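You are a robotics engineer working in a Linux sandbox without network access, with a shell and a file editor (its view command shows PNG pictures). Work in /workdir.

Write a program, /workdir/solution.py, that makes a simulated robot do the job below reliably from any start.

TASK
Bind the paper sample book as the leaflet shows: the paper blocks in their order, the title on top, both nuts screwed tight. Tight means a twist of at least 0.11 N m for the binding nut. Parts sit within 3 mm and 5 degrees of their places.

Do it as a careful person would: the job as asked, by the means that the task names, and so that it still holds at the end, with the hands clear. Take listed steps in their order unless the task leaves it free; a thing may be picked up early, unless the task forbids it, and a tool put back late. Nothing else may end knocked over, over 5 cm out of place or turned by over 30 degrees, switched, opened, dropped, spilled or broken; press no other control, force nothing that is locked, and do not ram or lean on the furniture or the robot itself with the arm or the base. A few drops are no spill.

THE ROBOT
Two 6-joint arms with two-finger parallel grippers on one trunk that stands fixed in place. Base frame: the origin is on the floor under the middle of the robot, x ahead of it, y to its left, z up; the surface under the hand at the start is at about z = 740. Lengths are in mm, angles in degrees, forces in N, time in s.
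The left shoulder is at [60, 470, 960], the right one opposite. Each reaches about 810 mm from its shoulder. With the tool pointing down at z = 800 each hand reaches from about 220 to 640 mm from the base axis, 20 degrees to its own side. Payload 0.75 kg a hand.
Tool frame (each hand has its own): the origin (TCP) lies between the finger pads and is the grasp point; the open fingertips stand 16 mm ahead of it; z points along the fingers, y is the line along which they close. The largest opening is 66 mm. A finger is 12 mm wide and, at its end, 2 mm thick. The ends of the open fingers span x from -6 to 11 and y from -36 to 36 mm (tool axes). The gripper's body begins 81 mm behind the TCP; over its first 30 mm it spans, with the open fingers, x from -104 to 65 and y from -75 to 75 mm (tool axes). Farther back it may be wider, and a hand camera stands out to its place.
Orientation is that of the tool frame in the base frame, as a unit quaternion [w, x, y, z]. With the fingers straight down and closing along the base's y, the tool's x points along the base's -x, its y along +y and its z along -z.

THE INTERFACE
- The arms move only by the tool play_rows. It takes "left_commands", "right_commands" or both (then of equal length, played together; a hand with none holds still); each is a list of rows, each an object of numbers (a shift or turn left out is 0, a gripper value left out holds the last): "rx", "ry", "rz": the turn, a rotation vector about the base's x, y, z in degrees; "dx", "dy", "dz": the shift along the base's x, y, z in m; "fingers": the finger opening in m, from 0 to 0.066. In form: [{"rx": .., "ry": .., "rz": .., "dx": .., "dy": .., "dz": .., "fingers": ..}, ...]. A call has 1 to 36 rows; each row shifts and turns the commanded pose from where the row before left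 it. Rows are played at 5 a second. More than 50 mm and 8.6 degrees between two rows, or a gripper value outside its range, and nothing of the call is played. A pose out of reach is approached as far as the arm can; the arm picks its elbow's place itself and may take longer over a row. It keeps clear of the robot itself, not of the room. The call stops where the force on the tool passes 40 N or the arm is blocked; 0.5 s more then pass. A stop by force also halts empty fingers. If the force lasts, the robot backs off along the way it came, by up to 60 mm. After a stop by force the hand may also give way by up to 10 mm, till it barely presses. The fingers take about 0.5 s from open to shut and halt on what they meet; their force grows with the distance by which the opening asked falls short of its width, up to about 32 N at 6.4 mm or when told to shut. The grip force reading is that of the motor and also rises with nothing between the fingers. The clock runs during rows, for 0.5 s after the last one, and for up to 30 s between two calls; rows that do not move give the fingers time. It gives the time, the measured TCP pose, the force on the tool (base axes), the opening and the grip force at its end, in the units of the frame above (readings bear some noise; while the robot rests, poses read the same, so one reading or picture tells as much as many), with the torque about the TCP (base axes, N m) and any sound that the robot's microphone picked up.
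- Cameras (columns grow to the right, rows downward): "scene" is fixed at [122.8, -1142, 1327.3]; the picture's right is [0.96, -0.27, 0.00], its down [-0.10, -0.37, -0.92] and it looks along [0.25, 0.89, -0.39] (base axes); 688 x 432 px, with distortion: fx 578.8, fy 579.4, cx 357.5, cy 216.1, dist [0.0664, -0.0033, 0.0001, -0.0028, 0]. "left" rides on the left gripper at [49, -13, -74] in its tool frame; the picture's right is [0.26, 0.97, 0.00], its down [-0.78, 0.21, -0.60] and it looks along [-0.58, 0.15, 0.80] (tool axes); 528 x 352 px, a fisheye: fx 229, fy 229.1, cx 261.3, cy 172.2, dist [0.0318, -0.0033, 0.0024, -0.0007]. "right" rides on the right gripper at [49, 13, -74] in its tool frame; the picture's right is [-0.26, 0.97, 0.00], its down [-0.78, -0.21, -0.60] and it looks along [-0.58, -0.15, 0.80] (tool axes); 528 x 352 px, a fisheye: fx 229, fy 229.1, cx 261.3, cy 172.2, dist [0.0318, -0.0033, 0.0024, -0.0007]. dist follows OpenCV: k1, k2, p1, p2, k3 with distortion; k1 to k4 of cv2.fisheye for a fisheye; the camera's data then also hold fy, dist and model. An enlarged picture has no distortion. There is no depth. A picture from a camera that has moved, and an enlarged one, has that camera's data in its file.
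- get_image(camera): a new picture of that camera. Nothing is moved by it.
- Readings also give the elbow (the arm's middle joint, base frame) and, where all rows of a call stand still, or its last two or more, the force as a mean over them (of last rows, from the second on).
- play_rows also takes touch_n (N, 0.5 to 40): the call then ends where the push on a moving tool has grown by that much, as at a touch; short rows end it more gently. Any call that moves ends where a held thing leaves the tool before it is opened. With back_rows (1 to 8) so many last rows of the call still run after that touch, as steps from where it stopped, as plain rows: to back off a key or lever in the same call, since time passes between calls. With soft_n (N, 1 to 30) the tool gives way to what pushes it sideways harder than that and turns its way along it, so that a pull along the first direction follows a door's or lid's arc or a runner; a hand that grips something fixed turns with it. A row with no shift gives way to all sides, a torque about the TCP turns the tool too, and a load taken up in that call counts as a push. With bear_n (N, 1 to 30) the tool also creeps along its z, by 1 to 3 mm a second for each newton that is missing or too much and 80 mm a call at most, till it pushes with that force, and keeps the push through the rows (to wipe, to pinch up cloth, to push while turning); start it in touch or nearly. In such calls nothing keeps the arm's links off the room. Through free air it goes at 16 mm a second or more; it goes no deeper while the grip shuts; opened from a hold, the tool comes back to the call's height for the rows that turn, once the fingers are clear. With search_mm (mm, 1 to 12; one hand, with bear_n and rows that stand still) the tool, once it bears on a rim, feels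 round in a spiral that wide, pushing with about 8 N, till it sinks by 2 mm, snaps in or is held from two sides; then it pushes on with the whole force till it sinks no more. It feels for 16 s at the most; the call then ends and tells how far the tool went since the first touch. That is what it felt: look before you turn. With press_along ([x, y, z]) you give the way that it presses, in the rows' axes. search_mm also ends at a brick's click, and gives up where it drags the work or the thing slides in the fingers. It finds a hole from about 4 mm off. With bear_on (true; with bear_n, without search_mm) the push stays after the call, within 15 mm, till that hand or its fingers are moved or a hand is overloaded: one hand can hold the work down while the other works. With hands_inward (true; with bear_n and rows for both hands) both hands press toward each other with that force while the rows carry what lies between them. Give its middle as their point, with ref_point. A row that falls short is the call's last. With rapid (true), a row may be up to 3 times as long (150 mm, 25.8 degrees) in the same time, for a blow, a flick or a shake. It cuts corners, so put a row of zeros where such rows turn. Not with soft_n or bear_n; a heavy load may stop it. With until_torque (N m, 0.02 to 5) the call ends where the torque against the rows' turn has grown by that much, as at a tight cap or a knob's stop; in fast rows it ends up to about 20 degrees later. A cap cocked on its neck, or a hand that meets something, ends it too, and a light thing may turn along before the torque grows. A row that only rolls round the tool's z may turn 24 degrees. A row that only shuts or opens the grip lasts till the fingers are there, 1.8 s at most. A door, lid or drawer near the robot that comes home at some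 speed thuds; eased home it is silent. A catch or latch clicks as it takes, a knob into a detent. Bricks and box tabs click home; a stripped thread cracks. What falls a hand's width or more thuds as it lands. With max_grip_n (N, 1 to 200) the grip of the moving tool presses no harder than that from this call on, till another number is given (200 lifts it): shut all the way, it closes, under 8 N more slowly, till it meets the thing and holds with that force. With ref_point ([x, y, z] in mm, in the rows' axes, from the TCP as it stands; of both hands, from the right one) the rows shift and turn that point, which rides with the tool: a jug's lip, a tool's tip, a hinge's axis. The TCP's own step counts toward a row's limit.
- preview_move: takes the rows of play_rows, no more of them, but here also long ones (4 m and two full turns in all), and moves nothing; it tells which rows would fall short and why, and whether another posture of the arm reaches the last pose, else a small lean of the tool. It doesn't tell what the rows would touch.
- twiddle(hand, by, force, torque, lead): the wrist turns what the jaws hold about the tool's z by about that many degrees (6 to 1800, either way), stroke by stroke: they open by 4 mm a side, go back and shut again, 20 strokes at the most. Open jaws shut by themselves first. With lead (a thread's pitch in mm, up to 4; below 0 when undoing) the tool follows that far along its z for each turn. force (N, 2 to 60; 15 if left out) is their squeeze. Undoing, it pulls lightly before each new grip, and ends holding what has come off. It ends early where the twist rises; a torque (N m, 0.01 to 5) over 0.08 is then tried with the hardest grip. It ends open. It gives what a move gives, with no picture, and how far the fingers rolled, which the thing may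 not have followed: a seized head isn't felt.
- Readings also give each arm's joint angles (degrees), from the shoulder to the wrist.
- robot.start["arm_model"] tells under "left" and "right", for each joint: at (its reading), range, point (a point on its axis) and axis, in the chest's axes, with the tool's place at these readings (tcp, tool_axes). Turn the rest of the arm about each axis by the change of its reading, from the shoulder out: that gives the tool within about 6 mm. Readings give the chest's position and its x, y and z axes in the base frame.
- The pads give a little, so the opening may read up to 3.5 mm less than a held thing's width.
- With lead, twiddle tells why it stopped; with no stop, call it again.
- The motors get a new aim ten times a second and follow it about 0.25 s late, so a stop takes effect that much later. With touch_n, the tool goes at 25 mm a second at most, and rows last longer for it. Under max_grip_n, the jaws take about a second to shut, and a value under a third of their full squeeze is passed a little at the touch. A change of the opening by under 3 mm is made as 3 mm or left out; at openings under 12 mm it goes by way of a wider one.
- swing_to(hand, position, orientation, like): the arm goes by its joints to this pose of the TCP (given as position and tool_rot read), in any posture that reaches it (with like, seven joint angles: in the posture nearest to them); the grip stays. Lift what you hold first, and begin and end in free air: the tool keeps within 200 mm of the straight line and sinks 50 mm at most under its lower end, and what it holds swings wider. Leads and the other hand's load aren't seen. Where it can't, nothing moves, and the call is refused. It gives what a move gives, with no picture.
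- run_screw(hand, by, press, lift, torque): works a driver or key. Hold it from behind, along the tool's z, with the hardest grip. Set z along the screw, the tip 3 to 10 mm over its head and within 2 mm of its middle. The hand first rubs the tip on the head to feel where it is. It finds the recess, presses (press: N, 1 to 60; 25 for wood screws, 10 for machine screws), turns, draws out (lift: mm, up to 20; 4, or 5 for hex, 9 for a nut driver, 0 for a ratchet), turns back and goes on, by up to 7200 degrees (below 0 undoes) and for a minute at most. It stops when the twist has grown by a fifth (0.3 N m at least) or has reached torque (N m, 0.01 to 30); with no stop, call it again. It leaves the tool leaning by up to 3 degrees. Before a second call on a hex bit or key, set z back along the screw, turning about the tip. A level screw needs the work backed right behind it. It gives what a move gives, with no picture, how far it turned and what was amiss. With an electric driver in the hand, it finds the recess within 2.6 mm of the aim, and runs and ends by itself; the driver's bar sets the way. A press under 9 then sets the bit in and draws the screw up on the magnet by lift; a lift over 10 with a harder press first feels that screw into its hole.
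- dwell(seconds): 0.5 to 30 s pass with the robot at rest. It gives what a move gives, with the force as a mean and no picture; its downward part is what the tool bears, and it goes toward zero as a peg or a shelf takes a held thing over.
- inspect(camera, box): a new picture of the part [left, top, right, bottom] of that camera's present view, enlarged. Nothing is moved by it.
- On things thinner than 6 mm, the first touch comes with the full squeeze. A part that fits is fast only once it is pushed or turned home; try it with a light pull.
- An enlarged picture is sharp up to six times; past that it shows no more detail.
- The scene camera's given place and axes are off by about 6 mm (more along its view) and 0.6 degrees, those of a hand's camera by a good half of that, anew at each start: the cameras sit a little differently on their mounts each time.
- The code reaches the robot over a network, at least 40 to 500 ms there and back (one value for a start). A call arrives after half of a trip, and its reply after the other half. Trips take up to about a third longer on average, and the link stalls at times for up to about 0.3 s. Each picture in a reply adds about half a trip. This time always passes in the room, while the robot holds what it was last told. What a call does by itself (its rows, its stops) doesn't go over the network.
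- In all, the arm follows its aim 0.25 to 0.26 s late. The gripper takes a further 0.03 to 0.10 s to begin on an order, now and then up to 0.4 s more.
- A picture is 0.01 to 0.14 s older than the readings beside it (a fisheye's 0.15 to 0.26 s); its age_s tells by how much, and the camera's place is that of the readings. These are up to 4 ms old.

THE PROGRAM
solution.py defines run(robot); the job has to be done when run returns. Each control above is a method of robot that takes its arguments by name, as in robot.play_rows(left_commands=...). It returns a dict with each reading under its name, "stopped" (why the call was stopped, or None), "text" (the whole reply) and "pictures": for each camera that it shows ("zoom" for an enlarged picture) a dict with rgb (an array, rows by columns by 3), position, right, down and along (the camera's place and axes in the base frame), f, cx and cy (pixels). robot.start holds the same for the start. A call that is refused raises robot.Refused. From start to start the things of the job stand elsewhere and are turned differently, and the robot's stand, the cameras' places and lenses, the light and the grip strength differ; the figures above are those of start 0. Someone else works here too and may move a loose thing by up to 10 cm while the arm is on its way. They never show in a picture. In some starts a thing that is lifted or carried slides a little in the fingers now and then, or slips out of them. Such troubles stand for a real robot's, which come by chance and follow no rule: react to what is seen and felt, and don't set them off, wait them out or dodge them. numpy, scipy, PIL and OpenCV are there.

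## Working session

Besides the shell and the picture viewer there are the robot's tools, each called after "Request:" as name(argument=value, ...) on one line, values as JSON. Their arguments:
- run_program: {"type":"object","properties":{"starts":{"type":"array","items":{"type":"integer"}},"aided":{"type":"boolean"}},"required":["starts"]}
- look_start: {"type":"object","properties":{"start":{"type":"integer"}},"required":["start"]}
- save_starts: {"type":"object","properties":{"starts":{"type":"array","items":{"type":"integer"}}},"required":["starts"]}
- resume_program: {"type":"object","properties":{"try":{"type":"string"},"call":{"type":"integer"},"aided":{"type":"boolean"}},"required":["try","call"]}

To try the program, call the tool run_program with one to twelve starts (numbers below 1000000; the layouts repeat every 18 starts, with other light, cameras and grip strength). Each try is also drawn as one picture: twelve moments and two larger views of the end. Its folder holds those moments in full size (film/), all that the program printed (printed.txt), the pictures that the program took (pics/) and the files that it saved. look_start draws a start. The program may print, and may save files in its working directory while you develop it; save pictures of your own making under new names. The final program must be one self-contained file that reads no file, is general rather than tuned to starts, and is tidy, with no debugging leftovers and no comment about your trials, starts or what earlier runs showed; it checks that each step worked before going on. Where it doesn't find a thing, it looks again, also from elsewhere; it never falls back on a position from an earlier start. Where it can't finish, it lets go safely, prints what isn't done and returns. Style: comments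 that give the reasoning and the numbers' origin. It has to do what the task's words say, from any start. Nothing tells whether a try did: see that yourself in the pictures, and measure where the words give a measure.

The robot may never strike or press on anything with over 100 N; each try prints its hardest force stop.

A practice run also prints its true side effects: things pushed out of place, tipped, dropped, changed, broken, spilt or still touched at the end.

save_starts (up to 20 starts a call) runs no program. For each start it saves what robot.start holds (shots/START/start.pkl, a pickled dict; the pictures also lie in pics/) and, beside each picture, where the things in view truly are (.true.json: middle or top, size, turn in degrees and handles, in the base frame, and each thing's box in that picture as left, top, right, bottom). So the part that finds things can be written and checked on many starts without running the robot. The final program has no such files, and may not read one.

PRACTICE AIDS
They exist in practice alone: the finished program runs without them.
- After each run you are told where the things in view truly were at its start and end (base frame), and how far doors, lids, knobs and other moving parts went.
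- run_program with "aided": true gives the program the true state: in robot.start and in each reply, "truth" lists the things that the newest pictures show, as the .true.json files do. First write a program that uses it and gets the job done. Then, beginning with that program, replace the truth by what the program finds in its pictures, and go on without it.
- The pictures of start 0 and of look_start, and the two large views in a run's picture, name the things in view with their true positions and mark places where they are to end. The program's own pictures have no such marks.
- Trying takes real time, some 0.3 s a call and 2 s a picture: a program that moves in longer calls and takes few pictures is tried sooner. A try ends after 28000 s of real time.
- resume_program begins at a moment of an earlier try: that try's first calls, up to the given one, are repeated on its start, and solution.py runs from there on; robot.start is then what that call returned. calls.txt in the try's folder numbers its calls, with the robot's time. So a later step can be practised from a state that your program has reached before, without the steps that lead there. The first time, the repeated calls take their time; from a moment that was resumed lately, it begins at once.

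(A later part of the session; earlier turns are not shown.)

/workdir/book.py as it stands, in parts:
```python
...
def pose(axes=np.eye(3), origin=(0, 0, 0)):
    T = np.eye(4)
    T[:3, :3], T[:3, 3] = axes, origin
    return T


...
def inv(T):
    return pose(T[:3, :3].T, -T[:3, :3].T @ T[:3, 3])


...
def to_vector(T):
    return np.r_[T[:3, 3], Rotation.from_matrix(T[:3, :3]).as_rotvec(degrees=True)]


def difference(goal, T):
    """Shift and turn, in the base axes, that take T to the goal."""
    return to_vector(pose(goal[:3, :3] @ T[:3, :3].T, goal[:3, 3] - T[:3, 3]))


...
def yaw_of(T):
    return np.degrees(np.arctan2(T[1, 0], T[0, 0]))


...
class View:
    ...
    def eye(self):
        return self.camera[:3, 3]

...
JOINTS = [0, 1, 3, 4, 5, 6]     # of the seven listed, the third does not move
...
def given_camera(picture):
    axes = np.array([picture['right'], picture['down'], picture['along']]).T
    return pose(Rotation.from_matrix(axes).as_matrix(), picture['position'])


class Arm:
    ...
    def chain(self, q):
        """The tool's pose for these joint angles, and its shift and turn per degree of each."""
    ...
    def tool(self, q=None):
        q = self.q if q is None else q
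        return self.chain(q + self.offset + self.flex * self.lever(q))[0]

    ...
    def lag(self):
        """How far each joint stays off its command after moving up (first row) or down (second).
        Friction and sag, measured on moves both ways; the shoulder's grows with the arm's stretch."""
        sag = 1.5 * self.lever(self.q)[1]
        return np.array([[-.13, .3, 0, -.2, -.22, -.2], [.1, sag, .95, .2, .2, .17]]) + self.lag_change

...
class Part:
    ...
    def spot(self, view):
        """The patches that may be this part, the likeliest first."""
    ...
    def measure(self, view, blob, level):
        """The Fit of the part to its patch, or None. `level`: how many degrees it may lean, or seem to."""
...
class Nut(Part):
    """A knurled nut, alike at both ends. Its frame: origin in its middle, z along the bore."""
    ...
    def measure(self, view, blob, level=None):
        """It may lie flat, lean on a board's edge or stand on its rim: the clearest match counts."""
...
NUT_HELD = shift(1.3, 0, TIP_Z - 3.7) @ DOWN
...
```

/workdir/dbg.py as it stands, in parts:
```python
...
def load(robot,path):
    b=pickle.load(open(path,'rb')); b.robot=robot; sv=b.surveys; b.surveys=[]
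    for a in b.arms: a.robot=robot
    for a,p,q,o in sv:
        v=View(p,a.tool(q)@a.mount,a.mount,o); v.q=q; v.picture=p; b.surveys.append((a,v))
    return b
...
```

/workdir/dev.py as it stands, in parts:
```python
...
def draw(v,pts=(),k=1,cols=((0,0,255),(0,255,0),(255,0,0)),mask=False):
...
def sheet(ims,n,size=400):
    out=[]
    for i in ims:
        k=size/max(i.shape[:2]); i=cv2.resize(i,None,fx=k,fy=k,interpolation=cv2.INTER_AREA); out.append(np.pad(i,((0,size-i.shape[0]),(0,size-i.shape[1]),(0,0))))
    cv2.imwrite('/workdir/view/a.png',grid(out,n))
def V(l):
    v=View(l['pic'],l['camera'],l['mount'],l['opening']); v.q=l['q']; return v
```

```bash
cd /workdir && cat > nl.sh <<'E'
#!/bin/bash
# compact nut log
for n in "${@:2}"; do echo "=== $n"; sed -n '/first nut/,$p' runs/$1_start$n/out.txt | sed -E 's/round \[ *[-0-9.]+ +[-0-9.]+ +([-0-9.]+) *\] miss/z\1/; s/(nut depth [-0-9.]+).*(push.*)/\1 \2/; s/ +/ /g; s/0\.([0-9]{3})\/[15]/\1/g; s/(\.[0-9])[0-9]([] ])/\1\2/g; /^ *(rough|File|\^|~)/d' | tr '\n' '|' | sed 's/| nut \[/\n nut [/g; s/|==/\n==/g; s/| hold/\n hold/g' | cut -c1-2000; echo; done
E
chmod +x nl.sh; ./nl.sh 042 27 29 31 33 34 35
```

```text
=== 27
== screwing on the first nut call 400 pic 66 real 769 cpu 17
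 nut [ 326.7 -101.9 752.7] [0. 0. 1.] moved [0.3 0.2 1.5]| nut miss [-0.3 -0.2 0.1 -0.0 0.0 -0.0] lean 0| held [ 2.5 0.0 11.2] tilt 0.6 share 1.0 0.96| nut depth 5.1 push 9.0| on book [39.6 18.7 55.8] 0.96
 hold [ 0.1 0.2 -0.7]| z4.6 [ -3.1 -0.8 -28.8]| z5.1 [-1.1 -0.3 0.4]| 020, 010, 010, 024, 020, 020, z3.7 [-1.6 0.1 0.7]| 028, 028, 034, 034, 030, 020, z1.6 [-2.2 -0.7 -0.3]| 010, 000, 022, 048, z0.6 [-1.1 -0.0 -0.4]| 016 026 020 032 g22, z0.5 [-1.4 -0.8 0.0]| 034 034 026 036 g23, z-0.2 [-1.4 -0.9 -0.2]| 016 034 052 062 g22, z-0.6 [-1.3 -0.7 -0.7]| 072 064 072 072 g22, z-0.8 [-1.4 0.4 -0.4]| 078 086 110 g22, z-0.1 [-0.4 1.0 0.1]| 094 104 [stopped 666 play_rows: stopped in row 2 (right hand): the held thing left the tool; the commanded pose is now the measured one]| -038 g17, z-0.4 [-14.7 -1.0 -1.4 ]| z-0.4 [-0.7 -0.0 -0.0]| 100 136 g22, z-0.9 [-1.7 0.5 -0.5]| 102 128 g22,| proofs 3
== screwing on the second nut call 713 pic 85 real 1873 cpu 25
 nut [288.9 289.9 749.1 ] [-0.5 -0.0 0.8] moved [-0.9 -0.3 -1.9]| nut miss [-2.2 2.9 -2.1 0.4 0.1 0.3] lean 15| lay tilt 1 lean 20
 nut [412.0 366.7 752.9] [0. 0. 1.] moved [-1.1 -0.9 1.0]| nut miss [ 0.5 1.3 -0.9 0.1 -0.0 -0.1] lean 0| held [ 0.8 0.1 12.6] tilt 1.7 share 1.0 0.98| nut depth 8.9 push 5.2| on book [-40.8 19.2 55.3] 0.92
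 hold [-1.6 -2.5 -1.7]| z4.8 [ 1.7 1.1 -28.3]| z4.1 [-0.2 -1.5 0.7]| 020, 010, 020, 020, 020, 028, z3.1 [-1.4 -1.7 0.9]| 030, 000, 020, 032, 000, 040, z0.9 [-1.9 -0.9 2.1]| 026, -030, 010, 010, 030, 016, z-0.2 [-1.2 -0.3 1.1]| 030, 044, 086, z-1.2 [-0.4 -0.1 0.6]| 074 066 092 140 g22, z-1.5 [-1.9 -0.5 0.0]| 112 g22, z-1.6 [-0.7 -1.0 0.2]| 124 g22,| proofs 3|V2 unaided|END OK call 936 real 2960|

=== 29
== screwing on the first nut call 479 pic 74 real 835 cpu 19
 nut [545.2 -86.0 753.6] [0. 0. 1.] moved [-1.2 -0.0 1.8]| nut miss [-0.9 -1.0 -1.0 -0.2 0.3 -0.2] lean 10| lay tilt 1 lean 10
 nut [ 556. -196.2 754.1] [0. 0. 1.] moved [-1.3 -1.1 2.0]| nut miss [ 0.7 0.5 0.5 0.1 -0.1 -0.1] lean 0| held [ 0.1 0.0 11.3] tilt 1.1 share 1.0 1.00| nut depth 4.5 push 8.9| on book [40.0 19.2 57.1] 0.97
 hold [-1.9 1.4 -2. ]| z5.6 [ -4.5 -3.1 -28.7]| z6.1 [0.9 0.9 0.0]| 028, 024, 024, 020, 102, z4.0 [-1.0 0.4 -1.3 ]| 030, z3.4 [-2.3 0.4 -0.9]| 030, 020, 030, 024, 010, 000, z2.2 [-0.2 -1.1 -0.2]| 022, 010, 010, 010, -010, 028, z0.2 [-1.8 1.0 -2.5]| z-0.6 [-1.2 0.0 0.1]| 000, 058, z-0.4 [-0.8 -0.1 -4.5]| z0.1 [-0.6 0.2 0.9]| 064 072 078 062 g24, z-1.0 [-1.2 0.6 -2.0]| 122 g25, z-0.0 [-0.4 0.9 -3.0]| z-0.8 [-0.2 0.9 -0.2]| 168 g24, z-0.2 [ 1.0 0.2 -2.0]| 158 g24,| proofs 3
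== screwing on the second nut call 732 pic 99 real 1674 cpu 31
 nut [633.5 328.8 753.2] [0. 0. 1.] moved [ 0.4 -0.1 0.9 ]| nut miss [ 0.9 0.3 1.4 -0.0 -0.1 0.1] lean 0| held [ 0.1 0.1 11.6] tilt 1.5 share 1.0 0.98| nut depth 6.3 push 8.5| on book [-39.7 19.6 54.9] 0.93
 hold [-1.8 -1.2 -1.1]| z4.8 [ 1.0 4.8 -26.9]| z4.5 [1.9 1.7 2.2]| z4.6 [ 1.9 1.3 -0.2]| 028, 030, 010, 036, 020, 000, z3.2 [-1. -0.0 0.1]| 020, 000, -010, 020, 016, 034, z1.0 [-0.9 0.1 -0.3]| 044, 010, 010, 010, 030, 000, z-0.8 [-2.0 -0.1 -3.7]| z-0.7 [ 0.9 0.3 -0.0]| 034, 068, z-1.2 [ 0.0 1.4 -0.0]| 064 080 060 054 g24, z-1.9 [-2.0 -1.0 -1.8]| 080 078 066 154 g24, z-2.0 [ 0.8 -0.8 -2.0]| 148 g25, z-2.0 [ 0.6 -0.8 -4.2]| z-1.9 [2.2 0.7 1.0]| 142 g24,| proofs 3|V2 unaided|END OK call 1001 real 2793|

=== 31
== screwing on the first nut call 366 pic 54 real 633 cpu 13
 nut [487.2 240.9 746.5] [0. 0. 1.] moved [-0.5 -0.6 -2.7]| nut miss [-2.9 0.9 -1.0 0.2 0.5 0.0] lean 0| held [ 2.3 0.1 15.4] tilt 2.3 share 1.0 0.97| nut depth 5.5 push 9.7| on book [-40.5 17.9 54.4] 0.91
 hold [-3.7 -2.1 -1.8]| z6.1 [ 4.6 1.7 -27.6]| z6.2 [1.1 0.7 0.3]| 020, 030, 000, -010, 044, 022, z4.1 [ 1.2 1.1 -0.2]| -010, 000, 020, 020, 030, 036, z2.5 [-0.4 1.3 -2.0]| 000, 030, 020, 000, -010, 034, z1.1 [ 0.4 1.2 -4.3]| z1.1 [2.9 0.6 0.6]| z1.1 [ 1.3 1.5 -1.2]| 020, 052, z-0.0 [-0.5 0.7 -2.7]| z0.5 [ 2.9 0.9 -0.8]| z0.2 [ 1.2 0.5 -0.9]| 068 072 082 108 g33, z0.2 [ 1.3 0.8 -0.8]| 102 124 g33, z-0.2 [ 0.9 -0.5 -1.4]| 164 g33, z-0.0 [ 1.3 -0.6 -1.3]| 164 g33,| proofs 3
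== screwing on the second nut call 641 pic 77 real 1424 cpu 23
 nut [ 299.9 -223.9 751.5] [0. 0. 1.] moved [ 0.2 -0.7 -0.9]| nut miss [-0.2 1.3 0.1 0.5 -0.0 -0.2] lean 0| held [ 0.6 -0.1 11.6] tilt 0.5 share 1.0 0.94| nut depth 4.8 push 10.5| on book [40.0 17.6 56.2 ] 0.95
 hold [-3.6 1.7 -2.1]| z5.4 [ -2.9 -0.1 -32.0]| z7. [-1.0 -0.2 -0.2]| 030, 030, 038, -030, 020, 020, z2.9 [-1.1 0.7 -1.6]| -020, -020, 010, 044, 010, 020, z1.9 [ 0.2 0.7 -0.9]| -020, 030, 028, 026, 020, -020, z0.1 [-0.8 0.2 -1.4]| 010, 030, 052, z-0.5 [-0.6 1.6 -4.0]| z-0.8 [ 0.2 1.2 -2.2]| z-0.1 [ 0.5 1.1 -1.0]| 088 112 g33, z-1.1 [ 0.0 -1.0 -1.7]| 110 g33, z-0.9 [ 0.5 -0.4 -1.4 ]| 118 g33,| proofs 3|V2 unaided|END OK call 847 real 2133|

=== 33
== screwing on the first nut call 433 pic 69 real 747 cpu 18
 nut [ 626.7 -146.3 753.2] [0. 0. 1.] moved [-1.1 -0.5 1.2]| nut miss [ 0.3 1.0 -0.0 0.0 -0.1 0.1] lean 20| lay tilt 0 lean 20
 nut [ 448.5 -239.3 753.0] [0. 0. 1.] moved [-0.5 0.1 2.1]| nut miss [ 1.4 0.7 0.6 0.1 -0.5 0.0] lean 0| held [ 2.1 0.8 11.3] tilt 1.5 share 0.9 0.94| nut depth 4.4 push 9.1| on book [39.4 17.1 56.3] 0.95
 hold [ 0.5 -0.0 -1.2]| z5.0 [ -3.7 0.6 -30.9]| z5.3 [ 0.1 1. -0.3]| 030, 020, 020, -010, 010, 028, z3.7 [-1.3 0.5 -1.5]| 036, 042, -020, 010, 036, -020, z2.0 [-1.1 0.5 -2.4]| z1.9 [ 0.4 -1.1 -0.8]| 020, 030, 030, 020, 026, 010, z0.0 [-0.8 -0.7 -1.3 ]| 020, 020, 092, z-2.1 [-0.8 -0. -3.1]| z-0.9 [-0.9 -1.7 0.5]| 090 128 g30, z-1.2 [-1.6 0.0 0.0]| 140 g30, z-0.9 [-2.5 -0.2 0.2]| 164 g30,| proofs 3
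== screwing on the second nut call 654 pic 88 real 1403 cpu 28
 nut [460.2 242.7 752.3] [0. 0. 1.] moved [-0.0 -0.0 0.9 ]| nut miss [-1.9 0.7 -1.0 0.1 0.3 0.0] lean 0| held [ 2.6 0.9 13.7] tilt 2.7 share 1.0 0.97| nut depth 7.1 push 4.3| on book [-39.1 20.3 55.1] 0.92
 hold [-0. 0.4 0.0]| z4.2 [ 0.0 -1.3 -28.7]| z4.5 [-0.1 -1.7 1.7]| 030, 072, z4.1 [ 1.9 -6.6 2.1]| z3.9 [-0.3 2.6 -0.6 ]| 026, 030, 028, 030, z2.8 [-0.6 1.3 0.8]| -030, 010, 010, 030, -010, 030, z1.6 [-1.4 0.6 1.1]| -010, 020, 030, 020, 000, 020, z-0.4 [-1.2 -0.2 0.7]| 040, 096, z-1.2 [-0.9 0.4 0.4]| 060 066 078 098 g30, z-0.7 [-0.9 0.3 0.3]| 102 116 g30, z-1.8 [-0.8 0.3 0.0]| 134 g30, z-1.8 [-0.5 0.5 -0.0]| 146 g30,| proofs 3|V2 unaided|END OK call 862 real 2184|

=== 34
== screwing on the first nut call 392 pic 65 real 701 cpu 16
 nut [580.0 473.8 752.1] [0. 0. 1.] moved [ 0.1 -0.3 1.6]| nut miss [ 0.3 -0.4 0.5 0.0 -0.1 -0. ] lean 0| held [ 0.5 0.1 10.9] tilt 4.0 share 0.9 0.96| nut depth 5.6 push 10.1| on book [-38.8 19.0 55.9] 0.91
 hold [-1.3 -1.1 -2.1]| z5.3 [ 0.9 1.2 -28.5]| z4.9 [-0.2 1.6 0.2 ]| 010, 030, 020, 024, 010, 030, z3.3 [-1.6 1.5 0.7]| 034, 020, 020, 024, 020, 020, z1.8 [-1.8 -0.8 -0.2]| 032, 000, 036, 030, 036, 000, z-0.4 [-2.1 0.8 0.6]| 040, 040, 094, z-1.3 [0.9 0.8 0.7]| 230 g33, z-0.9 [1.7 1.9 1.3]| 232 g33, z-1.0 [1.1 1.7 0.3]| 230 g33,| proofs 3
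== screwing on the second nut call 576 pic 80 real 1326 cpu 22
 nut [ 461.4 -147.8 752.4] [0. 0. 1.] moved [-0.3 0.4 0.9]| nut miss [ 0.7 -0.1 0.4 -0.2 0.0 -0.0] lean 0| held [ 0.9 -0.1 10.9] tilt 0.2 share 1.0 0.97| nut depth 4.4 push 9.7| on book [40. 18.8 56.8] 0.95
 hold [-1.1 0.2 -1.6]| z4.9 [ -3.3 -3.0 -28.6]| z5.0 [-1.0 0.1 -0.2 ]| 002, 010, -010, 010, 000, 026, z3.7 [-1.0 -0.5 -0.3]| 020, 000, 020, 030, 010, 014, z1.6 [-0.9 -0.2 -1.7]| 030, 030, 050, z0.4 [-0.6 -2.1 -3.1]| z0.4 [-0.3 -0.4 -0.1 ]| 032 036 034 026 g33, z0.4 [-0.4 -2.1 -0.9]| 034 032 048 028 g33, z-0.0 [-0.1 -0.9 -3.4]| z-0.2 [ 1.2 -0.6 -3.5]| z-0.0 [ 0.1 -0.3 -1.1]| 012 022 036 022 g32, z-0.4 [-0.2 -1.3 -5.9]| z-0.5 [ 0.4 -0.7 -0.0]| 030 040 026 036 g33, z0.0 [ 0.9 -1.8 -2.9]| z-0.1 [0.8 0.1 0.3]| 044 060 072 058 g33, z-0.9 [-0.4 -1.2 -4.1]| z-1.0 [ 0.7 0.1 -1.5]| 074 090 082 084 g33, z-1.3 [-0.6 -0.8 -5.4]| z-1.4 [ 0.3 -0.4 -0.7]| 134 g33, z-2.2 [ 0.9 -0.8 -1.7]| 194 g33, z-1.0 [ 2.8 -0.1 -1.3]| z-1.6 [-0.2 -0.7 -2.2]| z-1.4 [ 1.1 -0.2 -1.7]| 192 g34,| proofs 3|V2 unaided|END OK call 953 real 2884|

=== 35
== screwing on the first nut call 384 pic 61 real 779 cpu 17
 nut [338.2 412.2 749.2 ] [-0.6 0. 0.7] moved [-0.5 -0.3 -1.2]| nut miss [-2.0 0.6 -1.5 0.0 0.3 -0.2] lean 10| lay tilt 3 lean 30
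 nut [456.5 405.3 752.1] [0. 0. 1.] moved [-1.1 0.3 1.0]| nut miss [-0.6 0.0 -0.0 -0.1 0.0 0.0] lean 0| held [-0.0 0.3 12.3] tilt 2.3 share 1.0 0.97| nut depth 6.5 push 8.3| on book [-39.9 19.7 54.8] 0.91
 hold [-2.2 -1.7 -2.0]| z4.7 [ 1. -1.9 -29.8]| z5.1 [ 1.4 -1.1 1.0]| 034, 016, 036, 074, z3.4 [4.3 2.3 2.2]| z3.5 [-1.2 -2.1 -1.4]| 030, 036, z3.2 [-1.6 0. -0.7]| 010, 024, 000, -010, 020, 030, z1.0 [-2.2 -0.4 -0.3]| 020, 030, 030, 034, 010, 030, z-0.6 [-1.6 -0.8 1.2]| 066, z-0.4 [-3.7 -0.7 0.5]| z-0.7 [-2.3 -1.9 -0.0]| 044 068 104 076 g33, z-1.0 [-3.4 -2.8 0.1]| z-0.6 [-1.7 -0.7 0.9]| 068 094 110 g33, z-1.5 [-1.6 -1.8 1.2]| 226 g33, z-1.6 [-2.9 -1.4 0.9]| z-1.4 [-0.4 -2.2 -0.2 ]| 226 g33,| proofs 3
== screwing on the second nut call 670 pic 86 real 1823 cpu 29
 nut [562.3 -91.1 752.4] [0. 0. 1.] moved [-0.2 -0.1 -0.0]| nut miss [-0.9 2.1 -0.0 -0.0 -0.2 0.4] lean 10| lay tilt 0 lean 10| [stopped 695 play_rows: stopped in row 3 (right hand): the held thing left the tool; the commanded pose is now the measured one]| the nut has slipped out of the right hand| on book [-40.1 18.4 50.1] 0.91
 nut [ 450.6 -184.3 753.4] [0. 0. 1.] moved [-0.7 0.1 2.4]| nut miss [-0.3 0.0 -0.2 0.1 0.1 0.0] lean 0| held [ 2.7 0.5 12.7] tilt 0.9 share 1.0 0.99| nut depth 3.9 push 6.5| on book [-40.5 19.2 50.5] 0.92| on book [39.3 17.1 57.7] 0.97
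 hold [-0.4 0.3 -1.0]| z5.6 [ -5.8 0.3 -28.2]| z5.8 [-0.3 0.2 -1.0]| 010, 020, 022, 010, 034, 018, z3.8 [-1.0 1.0 -2.9]| z4.0 [-0.6 -0.7 0.7]| 010, 030, 030, 030, 030, -020, z1.9 [-1.4 0.5 -6.7]| z1.7 [ 0.8 0.9 -2.6]| z2.0 [-0.3 -0.4 0.8]| 036, 020, 020, 030, -010, 030, z0.3 [-1.5 -0.9 -0.9]| 026, 042, 062, z-0.9 [-2.2 -0.5 -3.3]| z-0.6 [-3.6 -1.7 -1.2]| z-0.9 [-2.5 -1.0 -1.8]| z-1.0 [-1.4 -0.5 -1.7]| 076 074 066 100 g32, z-1.3 [-2.1 -0.6 -2.4]| z-1.4 [-4.0 -2.8 -2.3 ]| z-1.2 [-0.0 -3.3 -4.4]| z-1.0 [-0.9 0.3 0.8]| 242 g33, z-1.0 [-0.6 -1.4 0.7]| 216 g33, z-0.8 [ 0.5 0.3 -0.8]| 238 g33,| proofs 3|V2 unaided|END OK call 971 real 3180|
```

```bash
cd /workdir && export OMP_NUM_THREADS=1 && cat > d33.py <<'E'
from dev import *
run=sys.argv[1]; D=pickle.load(open(run+'/log.pkl','rb')); P=D['play']; L=D['log']; b=pickle.load(open(run+'/s6.pkl','rb')); A={a.side:a for a in b.arms}
k0,k1=int(sys.argv[2]),int(sys.argv[3]); t0,t1=L[k0]['t'],L[k1]['t']
nut=Nut(); nut.on_book,nut.floor=True,786
ev=[(p['t'],0,p) for p in P if t0<p['t']<=t1]+[(l['t'],1,l) for l in L[k0:k1+1 or None]]
for t,kind,e in sorted(ev,key=lambda e:e[:2]):
    a=A[e['side']]; T=a.tool(e['q'])@NUT_HELD
    if kind:
        v=V(e); f=nut.measure(v,nut.spot(v)[0],0); N=f.pose[:3,3].copy(); N[2]=min(N[2],791); print('LOOK',N,'held-nut',T[:3,3]-N,'yaw %.0f'%yaw_of(T))
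    else: print('   n%d'%e['n'],T[:3,3]-N,'q-qc',e['q']-e['qc'],'F',e['F'])
print(a.lag())
E
python d33.py runs/042_start32 -4 -1
```

```text
LOOK [345.21  46.16 789.61] held-nut [-0.99  2.59  0.8 ] yaw -68
   n2 [ 1.36  0.77 13.35] q-qc [-0.31  2.42  0.25  0.07  0.33 -0.49] F [0.2, -0.6, -1.7]
   n1 [0.52 0.14 7.96] q-qc [-0.18  0.58 -0.35 -0.08  0.45 -0.  ] F [0.4, -0.1, 0.7]
   n1 [ 0.78 -0.36  7.96] q-qc [-0.01  0.86  0.21 -0.33  0.47  0.29] F [-1.8, 2.3, 0.1]
   n1 [ 1.3  -1.54  7.76] q-qc [ 0.02  0.61  0.2  -0.37  0.13  0.23] F [0.2, 0.3, 1.2]
   n1 [ 1.   -0.77  7.74] q-qc [-0.    0.63  0.18 -0.24  0.08  0.12] F [-1.0, 3.4, 0.2]
   n1 [ 1.1  -0.87  7.54] q-qc [-0.01  0.36  0.2  -0.37  0.1   0.21] F [0.3, 0.6, 0.7]
   n1 [-0.11 -1.25  4.45] q-qc [-0.01  0.43  0.2  -0.05 -0.1   0.01] F [0.3, 0.1, 0.8]
   n1 [-0.14  1.29  0.41] q-qc [-0.01  0.61  0.17 -0.19 -0.   -0.09] F [-1.2, 1.6, 1.7]
   n1 [-0.14  1.1   0.39] q-qc [-0.01  1.27  0.18 -0.04  0.14 -0.05] F [0.0, 0.3, 0.3]
LOOK [345.35  46.29 789.75] held-nut [-0.82  3.04  0.52] yaw -68
   n2 [ 0.55 -0.51 13.88] q-qc [-0.06  2.41  0.18 -0.22  0.29  0.22] F [-0.5, -0.1, -2.2]
   n1 [0.17 0.59 6.3 ] q-qc [-0.    0.57 -0.1  -0.28  0.09  0.04] F [-0.5, -0.1, 0.0]
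   n1 [0.43 0.11 5.98] q-qc [-0.03  0.96  0.19 -0.26  0.56  0.03] F [-1.1, 1.8, 0.8]
   n1 [ 1.17 -1.11  6.11] q-qc [-0.02  0.68  0.15 -0.31  0.1   0.08] F [-0.3, 1.1, 1.5]
   n1 [ 0.51 -0.06  6.08] q-qc [-0.02  0.68  0.16 -0.3   0.09  0.05] F [-1.7, 2.5, 0.2]
   n1 [0.37 0.1  4.  ] q-qc [-0.01  0.64  0.14 -0.39  0.21  0.11] F [-1.1, 0.8, 1.6]
   n1 [0.09 0.86 1.38] q-qc [-0.04  0.67  0.12 -0.32  0.11  0.04] F [-1.1, 2.0, 0.4]
   n1 [-1.09  0.19 -0.01] q-qc [-0.03  0.69  0.07 -0.08  0.5  -0.03] F [-2.3, 2.4, 1.1]
   n1 [-1.1   0.07  0.01] q-qc [-0.03  1.28  0.24  0.01  0.13 -0.06] F [0.3, 1.1, -0.8]
LOOK [345.55  45.96 789.76] held-nut [-1.9   2.25  0.53] yaw -69
   n2 [ 0.85 -0.44 14.69] q-qc [-0.07  2.29  0.37 -0.06  0.25  0.01] F [1.3, -1.4, -2.0]
   n1 [0.26 0.73 6.09] q-qc [-0.    0.58 -0.02 -0.38 -0.05  0.01] F [-0.7, 0.1, 0.2]
   n1 [0.52 0.37 5.98] q-qc [-0.03  1.    0.03 -0.36  0.74  0.02] F [-2.4, 2.0, -0.5]
   n1 [-0.2  -0.68  6.19] q-qc [-0.04  0.98  0.02 -0.03  0.36  0.02] F [-1.1, 1.2, -0.4]
   n1 [-0.03 -0.99  6.19] q-qc [-0.05  0.71  0.01  0.21  0.21 -0.22] F [-0.8, 0.8, 1.3]
   n1 [ 1.34 -0.05  5.39] q-qc [-0.06  0.52 -0.   -0.24  0.07 -0.12] F [-0.3, 0.7, 0.3]
   n1 [-0.11 -0.6   5.2 ] q-qc [-0.05  0.52  0.03 -0.18  0.02 -0.13] F [-0.2, 0.1, 1.2]
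   n1 [-0.35  0.03  3.3 ] q-qc [-0.07  0.36  0.21  0.12 -0.1  -0.34] F [-1.5, 0.5, 1.4]
   n1 [-0.64  0.17  0.59] q-qc [-0.04  0.38  0.22  0.01  0.22 -0.25] F [0.6, 0.4, 1.1]
   n1 [-0.64  0.17  0.49] q-qc [-0.02  1.27  0.23 -0.03  0.08  0.02] F [0.7, -1.6, -1.1]
LOOK [345.74  45.84 789.58] held-nut [-1.37  2.2   0.78] yaw -68
[[-0.17  0.28  0.11 -0.24 -0.13 -0.24]
 [ 0.12  0.09  0.93  0.2   0.08  0.34]]
```

```bash
cd /workdir && export OMP_NUM_THREADS=1 && cat > d34.py <<'E'
from dev import *
import glob
for run in sorted(glob.glob('runs/042_*')):
    D=pickle.load(open(run+'/log.pkl','rb')); P=D['play']; L=D['log']; b=pickle.load(open(run+'/s0.pkl','rb')); A={a.side:a for a in b.arms}
    for side,a in A.items():
        rows={}
        for l in L:
            if l['side']!=side: continue
            p=[p for p in P if p['side']==side and p['t']==l['t']]
            if p: rows.setdefault('nut' if l['tag'].startswith('nut') and l['opening']<36 else 'rest',[]).append(np.r_[(a.tool(l['q'])-a.tool(p[-1]['q']))[:3,3],l['q']-p[-1]['q']])
        print(run[-2:],side[0],' | '.join('%s %d %s sd %s'%(k,len(r),np.median(r,0)[:3],np.std(r,0)[:3]) for k,r in rows.items()), np.median(rows['nut'],0)[3:] if 'nut' in rows else '')
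E
python d34.py
```

```text
19 l rest 59 [-0.53  0.59 -0.  ] sd [0.27 0.53 0.17] | nut 19 [-0.79  0.74  0.03] sd [0.18 0.16 0.19] [ 0.04 -0.23  0.44 -0.08 -0.22  0.07]
19 r rest 36 [ 0.12 -0.53  0.07] sd [0.31 0.45 0.14] | nut 13 [ 0.05 -0.03 -0.03] sd [0.14 0.28 0.13] [-0.02 -0.03  0.04  0.02 -0.05 -0.02]
21 l rest 38 [ 0.96  0.44 -0.12] sd [0.78 0.27 0.19] | nut 27 [ 1.33  0.72 -0.08] sd [0.15 0.14 0.11] [-0.09  0.04 -0.06 -0.25  0.09  0.02]
21 r rest 35 [-0.99  0.41  0.23] sd [0.72 0.33 0.19] | nut 19 [0.   0.27 0.16] sd [0.31 0.15 0.15] [ 0.04 -0.01 -0.03 -0.06  0.    0.06]
24 l rest 18 [-0.53 -0.11 -0.22] sd [0.6  0.53 0.41] 
24 r rest 19 [0.63 0.28 0.26] sd [0.46 0.63 0.27] 
25 l rest 40 [ 0.62 -0.32  0.  ] sd [0.45 0.59 0.34] | nut 26 [ 1.03 -0.64 -0.09] sd [0.16 0.14 0.16] [-0.06  0.14 -0.23  0.    0.   -0.09]
25 r rest 32 [-0.23  0.82 -0.36] sd [0.48 0.34 0.26] | nut 13 [ 0.17  0.33 -0.28] sd [0.19 0.35 0.33] [ 0.    0.09 -0.08 -0.02 -0.02 -0.04]
26 l rest 39 [-0.98  0.5   0.25] sd [0.52 0.65 0.18] 
26 r rest 66 [ 0.13 -0.46  0.29] sd [0.84 0.5  0.28] 
27 l rest 40 [ 0.88 -0.08  0.14] sd [0.85 0.48 0.21] | nut 9 [1.67 0.23 0.11] sd [0.16 0.14 0.12] [-0.13  0.11 -0.26 -0.09  0.08 -0.1 ]
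27 r rest 34 [-0.61  0.56  0.18] sd [0.51 0.32 0.35] | nut 14 [0.15 0.4  0.16] sd [0.34 0.21 0.13] [ 0.02  0.05 -0.13 -0.01  0.08  0.04]
29 l rest 37 [-0.6   0.   -0.45] sd [0.63 0.41 0.2 ] | nut 13 [-1.02  0.06 -0.52] sd [0.15 0.2  0.1 ] [ 0.09 -0.2   0.51 -0.03 -0.36  0.08]
29 r rest 55 [ 0.47 -0.47 -0.02] sd [0.47 0.24 0.26] | nut 14 [ 0.03 -0.31  0.04] sd [0.23 0.14 0.13] [-0.02 -0.03  0.04  0.    0.02 -0.04]
31 l rest 39 [-0.47  0.33  0.11] sd [0.23 0.55 0.19] | nut 14 [-0.72  0.72  0.22] sd [0.16 0.12 0.16] [ 0.02 -0.05  0.06 -0.05  0.23  0.03]
31 r rest 32 [-0.09 -0.85  0.01] sd [0.35 0.65 0.22] | nut 11 [ 0.07  0.07 -0.1 ] sd [0.14 0.46 0.39] [ 0.02  0.    0.01 -0.04 -0.04  0.01]
32 l rest 34 [-0.2   1.33  0.36] sd [0.29 1.   0.22] | nut 19 [-0.59  1.8   0.38] sd [0.17 0.14 0.14] [-0.07 -0.32  0.53  0.04 -0.11 -0.11]
32 r rest 25 [-0.15 -1.69  0.17] sd [0.5  1.05 0.18] 
33 l rest 37 [ 0.16  0.14 -0.06] sd [0.9  0.49 0.37] | nut 12 [1.79 0.53 0.02] sd [0.33 0.31 0.11] [-0.16  0.24 -0.47 -0.09  0.34 -0.09]
33 r rest 43 [-1.32  0.2   0.07] sd [1.03 0.53 0.23] | nut 11 [ 0.24 -0.05 -0.04] sd [0.51 0.16 0.23] [-0.03  0.03 -0.06 -0.   -0.    0.01]
34 l rest 42 [-0.99 -0.08  0.08] sd [0.64 0.31 0.38] | nut 9 [-1.34 -0.29  0.02] sd [0.26 0.15 0.09] [ 0.12 -0.21  0.4   0.02 -0.27  0.12]
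34 r rest 36 [ 0.71 -0.59 -0.06] sd [0.39 0.27 0.23] | nut 23 [ 0.13 -0.23 -0.03] sd [0.19 0.19 0.09] [-0.01 -0.01  0.04 -0.04 -0.03 -0.01]
35 l rest 41 [-0.18  0.17  0.02] sd [0.88 0.39 0.3 ] | nut 15 [ 1.54  0.67 -0.11] sd [0.13 0.21 0.13] [-0.19  0.17 -0.31  0.    0.21 -0.25]
35 r rest 38 [-1.5   0.36  0.22] sd [0.86 0.36 0.31] | nut 22 [ 0.   -0.05  0.34] sd [0.54 0.25 0.15] [ 0.01 -0.09  0.13 -0.02 -0.07 -0.03]
```

```bash
cd /workdir && export OMP_NUM_THREADS=1 && cat > d35.py <<'E'
from dev import *
np.set_printoptions(precision=4)
st=pickle.load(open('shots/14/start.pkl','rb')); m=st['arm_model']['left']
for k in m: print(k,np.array(m[k]).tolist())
print(st['left_position'],st['left_tool_rot'],st['left_joint angles'],st['chest position'],st['chest axes'])
p=st['pictures']['left']; print({k:v for k,v in p.items() if k!='rgb'})
np.set_printoptions(precision=2)
import glob
for run in sorted(glob.glob('runs/042_*'))[5:10]:
  for s in ('s0','s1','s3','s6'):
    try: b=pickle.load(open(run+'/%s.pkl'%s,'rb'))
    except: continue
    a=b.busy; r=a.reply; w,x,y,z=r[a.side+'_tool_rot']; T=pose(Rotation.from_quat([x,y,z,w]).as_matrix(),r[a.side+'_position']); q=np.array(r[a.side+'_joint angles'])
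    print(run[-2:],a.side[0],q,difference(T,a.chain(q[JOINTS])[0]),r['chest position'])
E
python d35.py
```

```text
at [61.51, 22.73, 0.0, 62.12, 0.01, 96.14, 61.27]
range [[-175.0, 175.0], [-104.0, 70.0], [0.0, 0.0], [2.0, 178.0], [-175.0, 175.0], [-105.0, 126.0], [-175.0, 175.0]]
point [[60.0, 470.0, -48.0], [60.0, 470.0, 0.0], [60.0, 470.0, 0.0], [141.5, 319.9, 253.7], [236.5, 144.8, 271.7], [284.0, 57.3, 280.6], [283.2, 58.9, 175.9]]
axis [[0.0, 0.0, -1.0], [0.8789, 0.4771, 0.0], [0.0, 0.0, 0.0], [0.8789, 0.4771, 0.0], [-0.4752, 0.8753, -0.0898], [0.8789, 0.4771, -0.0001], [0.0083, -0.0152, 0.9999]]
slides [False, False, False, False, False, False, False]
tcp [282.5, 60.3, 80.9]
tool_axes [[-1.0, 0.0033, 0.0076], [0.0034, 0.9999, 0.0151], [-0.0075, 0.0152, -0.9999]]
[282.5, 60.1, 1040.9] [-0.004, 0.002, 1.0, 0.008] [61.5, 22.7, 0.0, 62.1, 0.0, 96.1, 61.3] [-0.1, -0.1, 959.9] [[1.0, 0.0, 0.0], [0.0, 1.0, 0.0], [0.0, 0.0, 1.0]]
{'position': array([ 234.1,   45.9, 1114.8]), 'right': array([-0.2544,  0.9669,  0.0175]), 'down': array([0.7808, 0.1947, 0.5936]), 'along': array([ 0.5706,  0.1647, -0.8045]), 'f': 229.0, 'cx': 261.3, 'cy': 172.2, 'fy': 229.1, 'dist': array([ 0.0318, -0.0033,  0.0024, -0.0007]), 'model': 'fisheye', 'age_s': 0.182}
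27 l [57.  44.2  0.  51.8  3.5 82.7 -2.5] [-0.03 -0.35 -0.35  0.   -0.07 -0.08] [0.0, 0.1, 960.1]
27 r [ 59.9  44.8   0.   58.5   3.2  77.  156.8] [ 0.31  0.05 -0.03  0.06 -0.02 -0.03] [0.0, 0.1, 960.1]
27 l [ 60.6  41.2   0.   61.8   3.4  75.5 148.3] [ 0.01  0.38 -0.83  0.17  0.02  0.06] [0.0, 0.1, 960.1]
27 r [ 59.6  42.8   0.   53.9   3.2  83.3 157.7] [ 0.25 -0.44 -0.5  -0.05  0.06  0.09] [0.0, 0.1, 960.1]
29 r [50.  52.1  0.  36.1  4.6 89.4 -1. ] [ 0.27 -0.38 -0.29  0.03  0.12 -0.02] [-0.3, 0.3, 960.0]
29 r [ 52.5  58.    0.   32.3   4.5  88.9 143.4] [ 0.28 -0.52 -0.19 -0.07 -0.02 -0.06] [-0.3, 0.3, 960.0]
29 l [ 54.1  54.9   0.   35.1   2.5  88.3 144.2] [ 0.69 -0.24 -0.18  0.04 -0.06  0.13] [-0.3, 0.3, 960.0]
29 r [ 52.7  52.8   0.   34.9   4.1  89.6 145. ] [ 0.46 -0.58 -0.07 -0.1  -0.01 -0.08] [-0.3, 0.3, 960.0]
31 l [55.5 35.8  0.  67.5 -1.1 77.3 -1.9] [ 0.21 -0.05  0.04 -0.05  0.02 -0.04] [-0.1, 0.1, 959.9]
31 r [ 64.3  55.8   0.   38.8  -1.5  83.9 153. ] [-0.33 -0.29  0.24 -0.07 -0.03 -0.02] [-0.1, 0.1, 959.9]
31 l [ 59.3  35.    0.   74.4  -0.9  71.4 148.9] [ 0.42  0.02  0.49 -0.11 -0.08 -0.  ] [-0.1, 0.1, 959.9]
31 r [ 63.9  53.8   0.   35.3  -1.3  88.9 152.3] [ 0.44  0.13  0.69  0.14 -0.05  0.07] [-0.1, 0.1, 959.9]
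32 r [58.9 43.5  0.  53.2  1.9 82.8 -1.9] [ 0.09  0.12  0.04 -0.03 -0.11 -0.01] [-0.1, 0.0, 960.0]
32 r [ 61.5  44.7   0.   59.9   2.   75.2 151.4] [-0.11  0.37 -0.06  0.01 -0.06 -0.04] [-0.1, 0.0, 960.0]
32 l [ 61.7  43.3   0.   57.7  -0.9  79.2 148.4] [ 0.31  0.03 -0.33  0.07 -0.06 -0.07] [-0.1, 0.0, 960.0]
32 r [ 61.4  42.5   0.   55.9   2.   80.9 151.1] [ 0.38 -0.13 -0.08  0.03 -0.02  0.05] [-0.1, 0.0, 960.0]
33 l [55.  50.1  0.  40.7  4.4 87.2 -1.7] [-0.03  0.16 -0.43  0.07  0.06 -0.01] [0.1, 0.0, 959.9]
33 r [ 58.1  49.1   0.   50.7  -0.1  78.8 145.2] [ 0.35 -0.1   0.01  0.07  0.04  0.04] [0.1, 0.0, 959.9]
33 l [ 57.   47.8   0.   49.8   4.6  79.8 151.3] [ 0.04  0.2  -0.11 -0.02  0.03  0.13] [0.1, 0.0, 959.9]
33 r [ 58.2  48.9   0.   43.2  -0.3  86.3 144.5] [ 0.01 -0.14 -0.51 -0.06 -0.08 -0.03] [0.1, 0.0, 959.9]
```

```bash
cd /workdir && export OMP_NUM_THREADS=1 && cat > d36.py <<'E'
from dev import *
import glob
for run in sorted(glob.glob('runs/042_*'))[4:10]:
    D=pickle.load(open(run+'/log.pkl','rb')); P=D['play']; L=D['log']; b=pickle.load(open(run+'/s0.pkl','rb')); A={a.side:a for a in b.arms}
    for side,a in A.items():
        M=[];y=[];rot=[]
        for l in L:
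            p=[p for p in P if p['side']==side==l['side'] and p['t']==l['t']]
            if not p: continue
            T=a.chain(p[-1]['q'])[0]; C=given_camera(l['pic'])
            M.append(np.c_[T[:3,:3],np.eye(3)]); y.append(C[:3,3]-T[:3,3]); rot.append(to_vector(inv(a.given_mount)@inv(T)@C)[3:])
        M=np.vstack(M); y=np.concatenate(y); x=np.linalg.lstsq(np.vstack([M,[[0,0,0,0,0,1.]]]),np.r_[y,0],rcond=None)[0]
        x0=np.linalg.lstsq(M[:,:3],y,rcond=None)[0]
        print(run[-2:],side[0],x,'res',(M@x-y).reshape(-1,3).std(0),'no e',(M[:,:3]@x0-y).reshape(-1,3).std(0),'rot',np.mean(rot,0),np.std(rot,0))
E
python d36.py; grep -n "get_image\|inspect" an*.py d[0-9]*.py | head -5; sed -n 1,12p runs/042_start32/calls.txt
```

```text
26 l [ 48.62 -12.78 -73.78  -0.93  -0.22  -0.01] res [0.16 0.15 0.19] no e [0.22 0.4  0.19] rot [-0.04 -0.   -0.01] [0.05 0.03 0.04]
26 r [ 48.52  12.83 -74.26   0.03  -0.93  -0.07] res [0.14 0.16 0.27] no e [0.3  0.2  0.26] rot [-0.05 -0.01 -0.03] [0.05 0.05 0.05]
27 l [ 48.56 -12.81 -73.76   0.68   0.49   0.07] res [0.24 0.2  0.19] no e [0.3  0.36 0.19] rot [ 0.04 -0.06  0.01] [0.07 0.05 0.05]
27 r [ 48.57  12.88 -74.12  -0.36   0.73   0.01] res [0.16 0.22 0.34] no e [0.33 0.29 0.34] rot [ 0.04 -0.02 -0.01] [0.09 0.05 0.03]
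29 l [ 48.62 -12.77 -73.98  -0.38  -0.47  -0.17] res [0.15 0.17 0.16] no e [0.18 0.31 0.16] rot [ 0.01 -0.01 -0.02] [0.04 0.04 0.04]
29 r [ 48.55  12.86 -73.94   0.13  -0.72   0.08] res [0.15 0.15 0.22] no e [0.31 0.19 0.24] rot [ 0.07  0.01 -0.03] [0.05 0.05 0.04]
31 l [ 48.56 -12.77 -73.88  -0.52   0.13  -0.04] res [0.12 0.14 0.17] no e [0.19 0.22 0.17] rot [-0.13 -0.05 -0.01] [0.1  0.06 0.05]
31 r [ 48.56  12.84 -74.14  -0.29  -0.48  -0.02] res [0.18 0.23 0.27] no e [0.26 0.28 0.27] rot [-0.13 -0.03 -0.04] [0.05 0.09 0.06]
32 l [ 48.57 -12.76 -73.87  -0.72   0.61  -0.04] res [0.16 0.16 0.2 ] no e [0.42 0.24 0.2 ] rot [-0.07  0.01  0.03] [0.05 0.04 0.04]
32 r [ 48.59  12.82 -74.2   -0.78  -0.64  -0.02] res [0.16 0.12 0.16] no e [0.46 0.18 0.17] rot [-0.06 -0.    0.04] [0.04 0.04 0.03]
33 l [ 48.5  -12.85 -73.63   0.68   0.61   0.16] res [0.21 0.21 0.3 ] no e [0.25 0.39 0.29] rot [-0.08 -0.03 -0.03] [0.06 0.04 0.03]
33 r [ 48.54  12.82 -74.03  -0.54   0.87   0.1 ] res [0.13 0.15 0.21] no e [0.38 0.32 0.21] rot [-0.01 -0.04  0.01] [0.04 0.04 0.04]
1 0.8 s swing_to
2 4.5 s play_rows
3 5.2 s swing_to
4 8.5 s play_rows
5 11.4 s play_rows
6 11.5 s get_image
7 13.9 s play_rows
8 13.9 s get_image
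9 18.8 s play_rows
10 18.9 s get_image
11 23.7 s play_rows
12 23.8 s inspect
```

```bash
cd /workdir && for d in runs/042_*; do echo "${d: -2}: $(sed '/first nut/,$d' $d/out.txt | awk '/^==/{printf " |%s", substr($4,1,3)} /lower/{ if ($2>8) printf " x"; else printf " L%.0f",$2 } /no tips/{printf " T"} /not made out/{printf " M"} /gaps/{ g=$0; sub(/.*gaps \[ */,"",g); split(g,a,/[ \]]+/); m=a[1]>a[2]?a[1]:a[2]; printf " g%.1f",m} /pick miss/{printf " p"} /stopped/{printf " STOP"} /out of reach/{printf " OOR"}')"; done; grep -h "out of reach, appr\|stopped\|thud\|sound" runs/042_*/out.txt | sed -E 's/[0-9.]+/N/g' | cut -c1-200 | sort | uniq -c
```

```text
19:  |bac |blu p L1 g0.8 |gre p M M M M p L2 g0.6 |yel p M M L1 g1.7 |pin p L1 g0.7 |whi p M M M M p T L1 g0.8 |fro p L2 g0.5
21:  |bac |blu p L0 g0.8 |gre p L0 g0.2 |yel p L1 g0.8 |pin p L1 g0.6 |whi p x L0 g0.9 |fro p L0 g-0.6
24:  |bac |blu p L1 g0.7 |gre OOR OOR OOR
25:  |bac |blu p x L1 g0.6 |gre p L0 g0.1 |yel p L0 g0.1 |pin p L1 g0.3 |whi p L1 g0.6 |fro p L0 g-0.3
26:  |bac |blu p L2 g0.8 |gre p L1 g0.2 |yel p x T T T T p L2 g1.2 |pin p L1 g0.6 |whi p L0 g0.6 |fro p T L-0 g-0.1
27:  |bac |blu p STOP p L1 g0.5 |gre p STOP p STOP p L1 g0.3 |yel p L0 g0.7 |pin p STOP p L-1 g0.3 |whi p L0 g-1.1 |fro p L0 g-0.1
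29:  |bac |blu p M M M M p L6 g1.0 |gre p L4 g0.2 |yel p x L1 g1.3 |pin p L1 g0.2 |whi p STOP p L4 g0.8 |fro p T T T T p T L0 g-0.2
31:  |bac |blu p L2 g0.5 |gre p L0 g0.2 |yel p L2 g0.6 |pin p T L2 g0.4 |whi p L1 g0.5 |fro p L0 g-0.4
32:  |bac |blu p L2 g0.9 |gre p L0 g0.2 |yel p L1 g0.7 |pin p L0 g0.9 |whi p L1 g3.0 |fro p L0 g0.3
33:  |bac |blu p L1 g0.6 |gre p L1 g0.1 |yel p L0 g0.7 |pin p STOP p STOP p L3 g0.6 |whi p L1 g0.4 |fro p STOP p L1 g-0.1
34:  |bac |blu p L1 g0.9 |gre p L1 g0.5 |yel p L1 g0.7 |pin p L0 g0.7 |whi p L3 g0.7 |fro p x L0 g-0.1
35:  |bac |blu p L3 g1.1 |gre p L2 g0.4 |yel p L0 g0.4 |pin p x L0 g0.6 |whi p L1 g0.7 |fro p x L0 g0.4
      3    [stopped N play_rows: stopped in row N (left hand): the held thing left the tool; the commanded pose is now the measured one]
      6    [stopped N play_rows: stopped in row N (right hand): the held thing left the tool; the commanded pose is now the measured one]
      1  N/N N/N   [stopped N play_rows: stopped in row N (right hand): the held thing left the tool; the commanded pose is now the measured one]
```

```bash
cd /workdir && export OMP_NUM_THREADS=1 && grep -n "==\|made out\|no tips\|held change" runs/042_start19/out.txt | sed -n 1,32p | cut -c1-120; cat > d37.py <<'E'
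from dev import *
ims=[]
for spec in sys.argv[3:]:
    run,ks=spec.split(':'); L=pickle.load(open('runs/'+run+'/log.pkl','rb'))['log']
    for k in map(int,ks.split(',')):
        l=L[k]; im=draw(V(l),mask=True); cv2.putText(im,f"{run[-2:]}/{k} {l['side']} {l['tag']}",(5,20),0,.7,(0,0,255),2); ims.append(im)
sheet(ims,int(sys.argv[1]),int(sys.argv[2]))
E
grep -h "==" runs/042_start29/out.txt runs/042_start26/out.txt | cut -c1-70
```

```text
1:== laying the back cover ready call 0 pic 0 real 0 cpu 0
3:== threading the blue block call 76 pic 31 real 155 cpu 10
5:  held change [-1.08  0.    0.26  0.13  0.02  0.18] share 1.00
9:== threading the green block call 134 pic 35 real 239 cpu 10
11:  load not made out 0.4357142857142857
12:  load not made out 0.4316546762589928
13:  load not made out 0.4316546762589928
14:  load not made out 0.43884892086330934
16:  held change [ 1.05 -0.73 -0.13 -0.93 -0.    0.  ] share 1.00
20:== threading the yellow block call 206 pic 46 real 356 cpu 12
22:  load not made out 0.6934306569343066
23:  load not made out 0.6642335766423357
24:  held change [ 1.16  3.16 -5.53  0.21  0.16 -0.22] share 1.00
28:== threading the pink block call 271 pic 51 real 450 cpu 13
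30:  held change [-1.06  0.35  0.73 -0.18 -0.03 -0.06] share 1.00
34:== threading the white block call 312 pic 55 real 517 cpu 14
36:  load not made out 0.4397163120567376
37:  load not made out 0.44285714285714284
38:  load not made out 0.43884892086330934
39:  load not made out 0.4186046511627907
41:  held change [ 1.07 -0.3   0.32 -0.72 -0.03  0.05] share 1.00
42:  no tips
43:  held change [ 0.01  0.01 -0.02  0.    0.01 -0.01] share 0.99
47:== threading the front cover call 387 pic 67 real 643 cpu 16
49:  held change [-1.48 -1.38  1.24 -2.9  -0.42 -0.12] share 0.98
53:== screwing on the first nut call 427 pic 71 real 717 cpu 17
78:== screwing on the second nut call 705 pic 94 real 1512 cpu 27
== laying the back cover ready call 0 pic 0 real 0 cpu 0
== threading the blue block call 97 pic 33 real 204 cpu 10
== threading the green block call 179 pic 43 real 331 cpu 12
== threading the yellow block call 244 pic 47 real 431 cpu 13
== threading the pink block call 307 pic 51 real 520 cpu 13
== threading the white block call 346 pic 55 real 584 cpu 14
== threading the front cover call 408 pic 61 real 694 cpu 15
== screwing on the first nut call 479 pic 74 real 835 cpu 19
== screwing on the second nut call 732 pic 99 real 1674 cpu 31
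== laying the back cover ready call 0 pic 0 real 0 cpu 0
== threading the blue block call 81 pic 35 real 177 cpu 11
== threading the green block call 127 pic 39 real 260 cpu 11
== threading the yellow block call 174 pic 43 real 348 cpu 12
== threading the pink block call 270 pic 54 real 531 cpu 14
== threading the white block call 320 pic 58 real 621 cpu 14
== threading the front cover call 365 pic 62 real 704 cpu 15
== screwing on the first nut call 409 pic 67 real 796 cpu 16
    TAG[0]='nut%d'%(k-7) if k>6 else name.split()[2]; print('==',name,
```

```bash
cd /workdir && export OMP_NUM_THREADS=1 && python d37.py 6 260 042_start19:37,40,41,47,48,49,57,60,61,64 042_start29:34,37,38,62,63,64,65,66,67,70,71,72 042_start26:44,45,46,47,48,49,50,63
```

```text
(no output)
```

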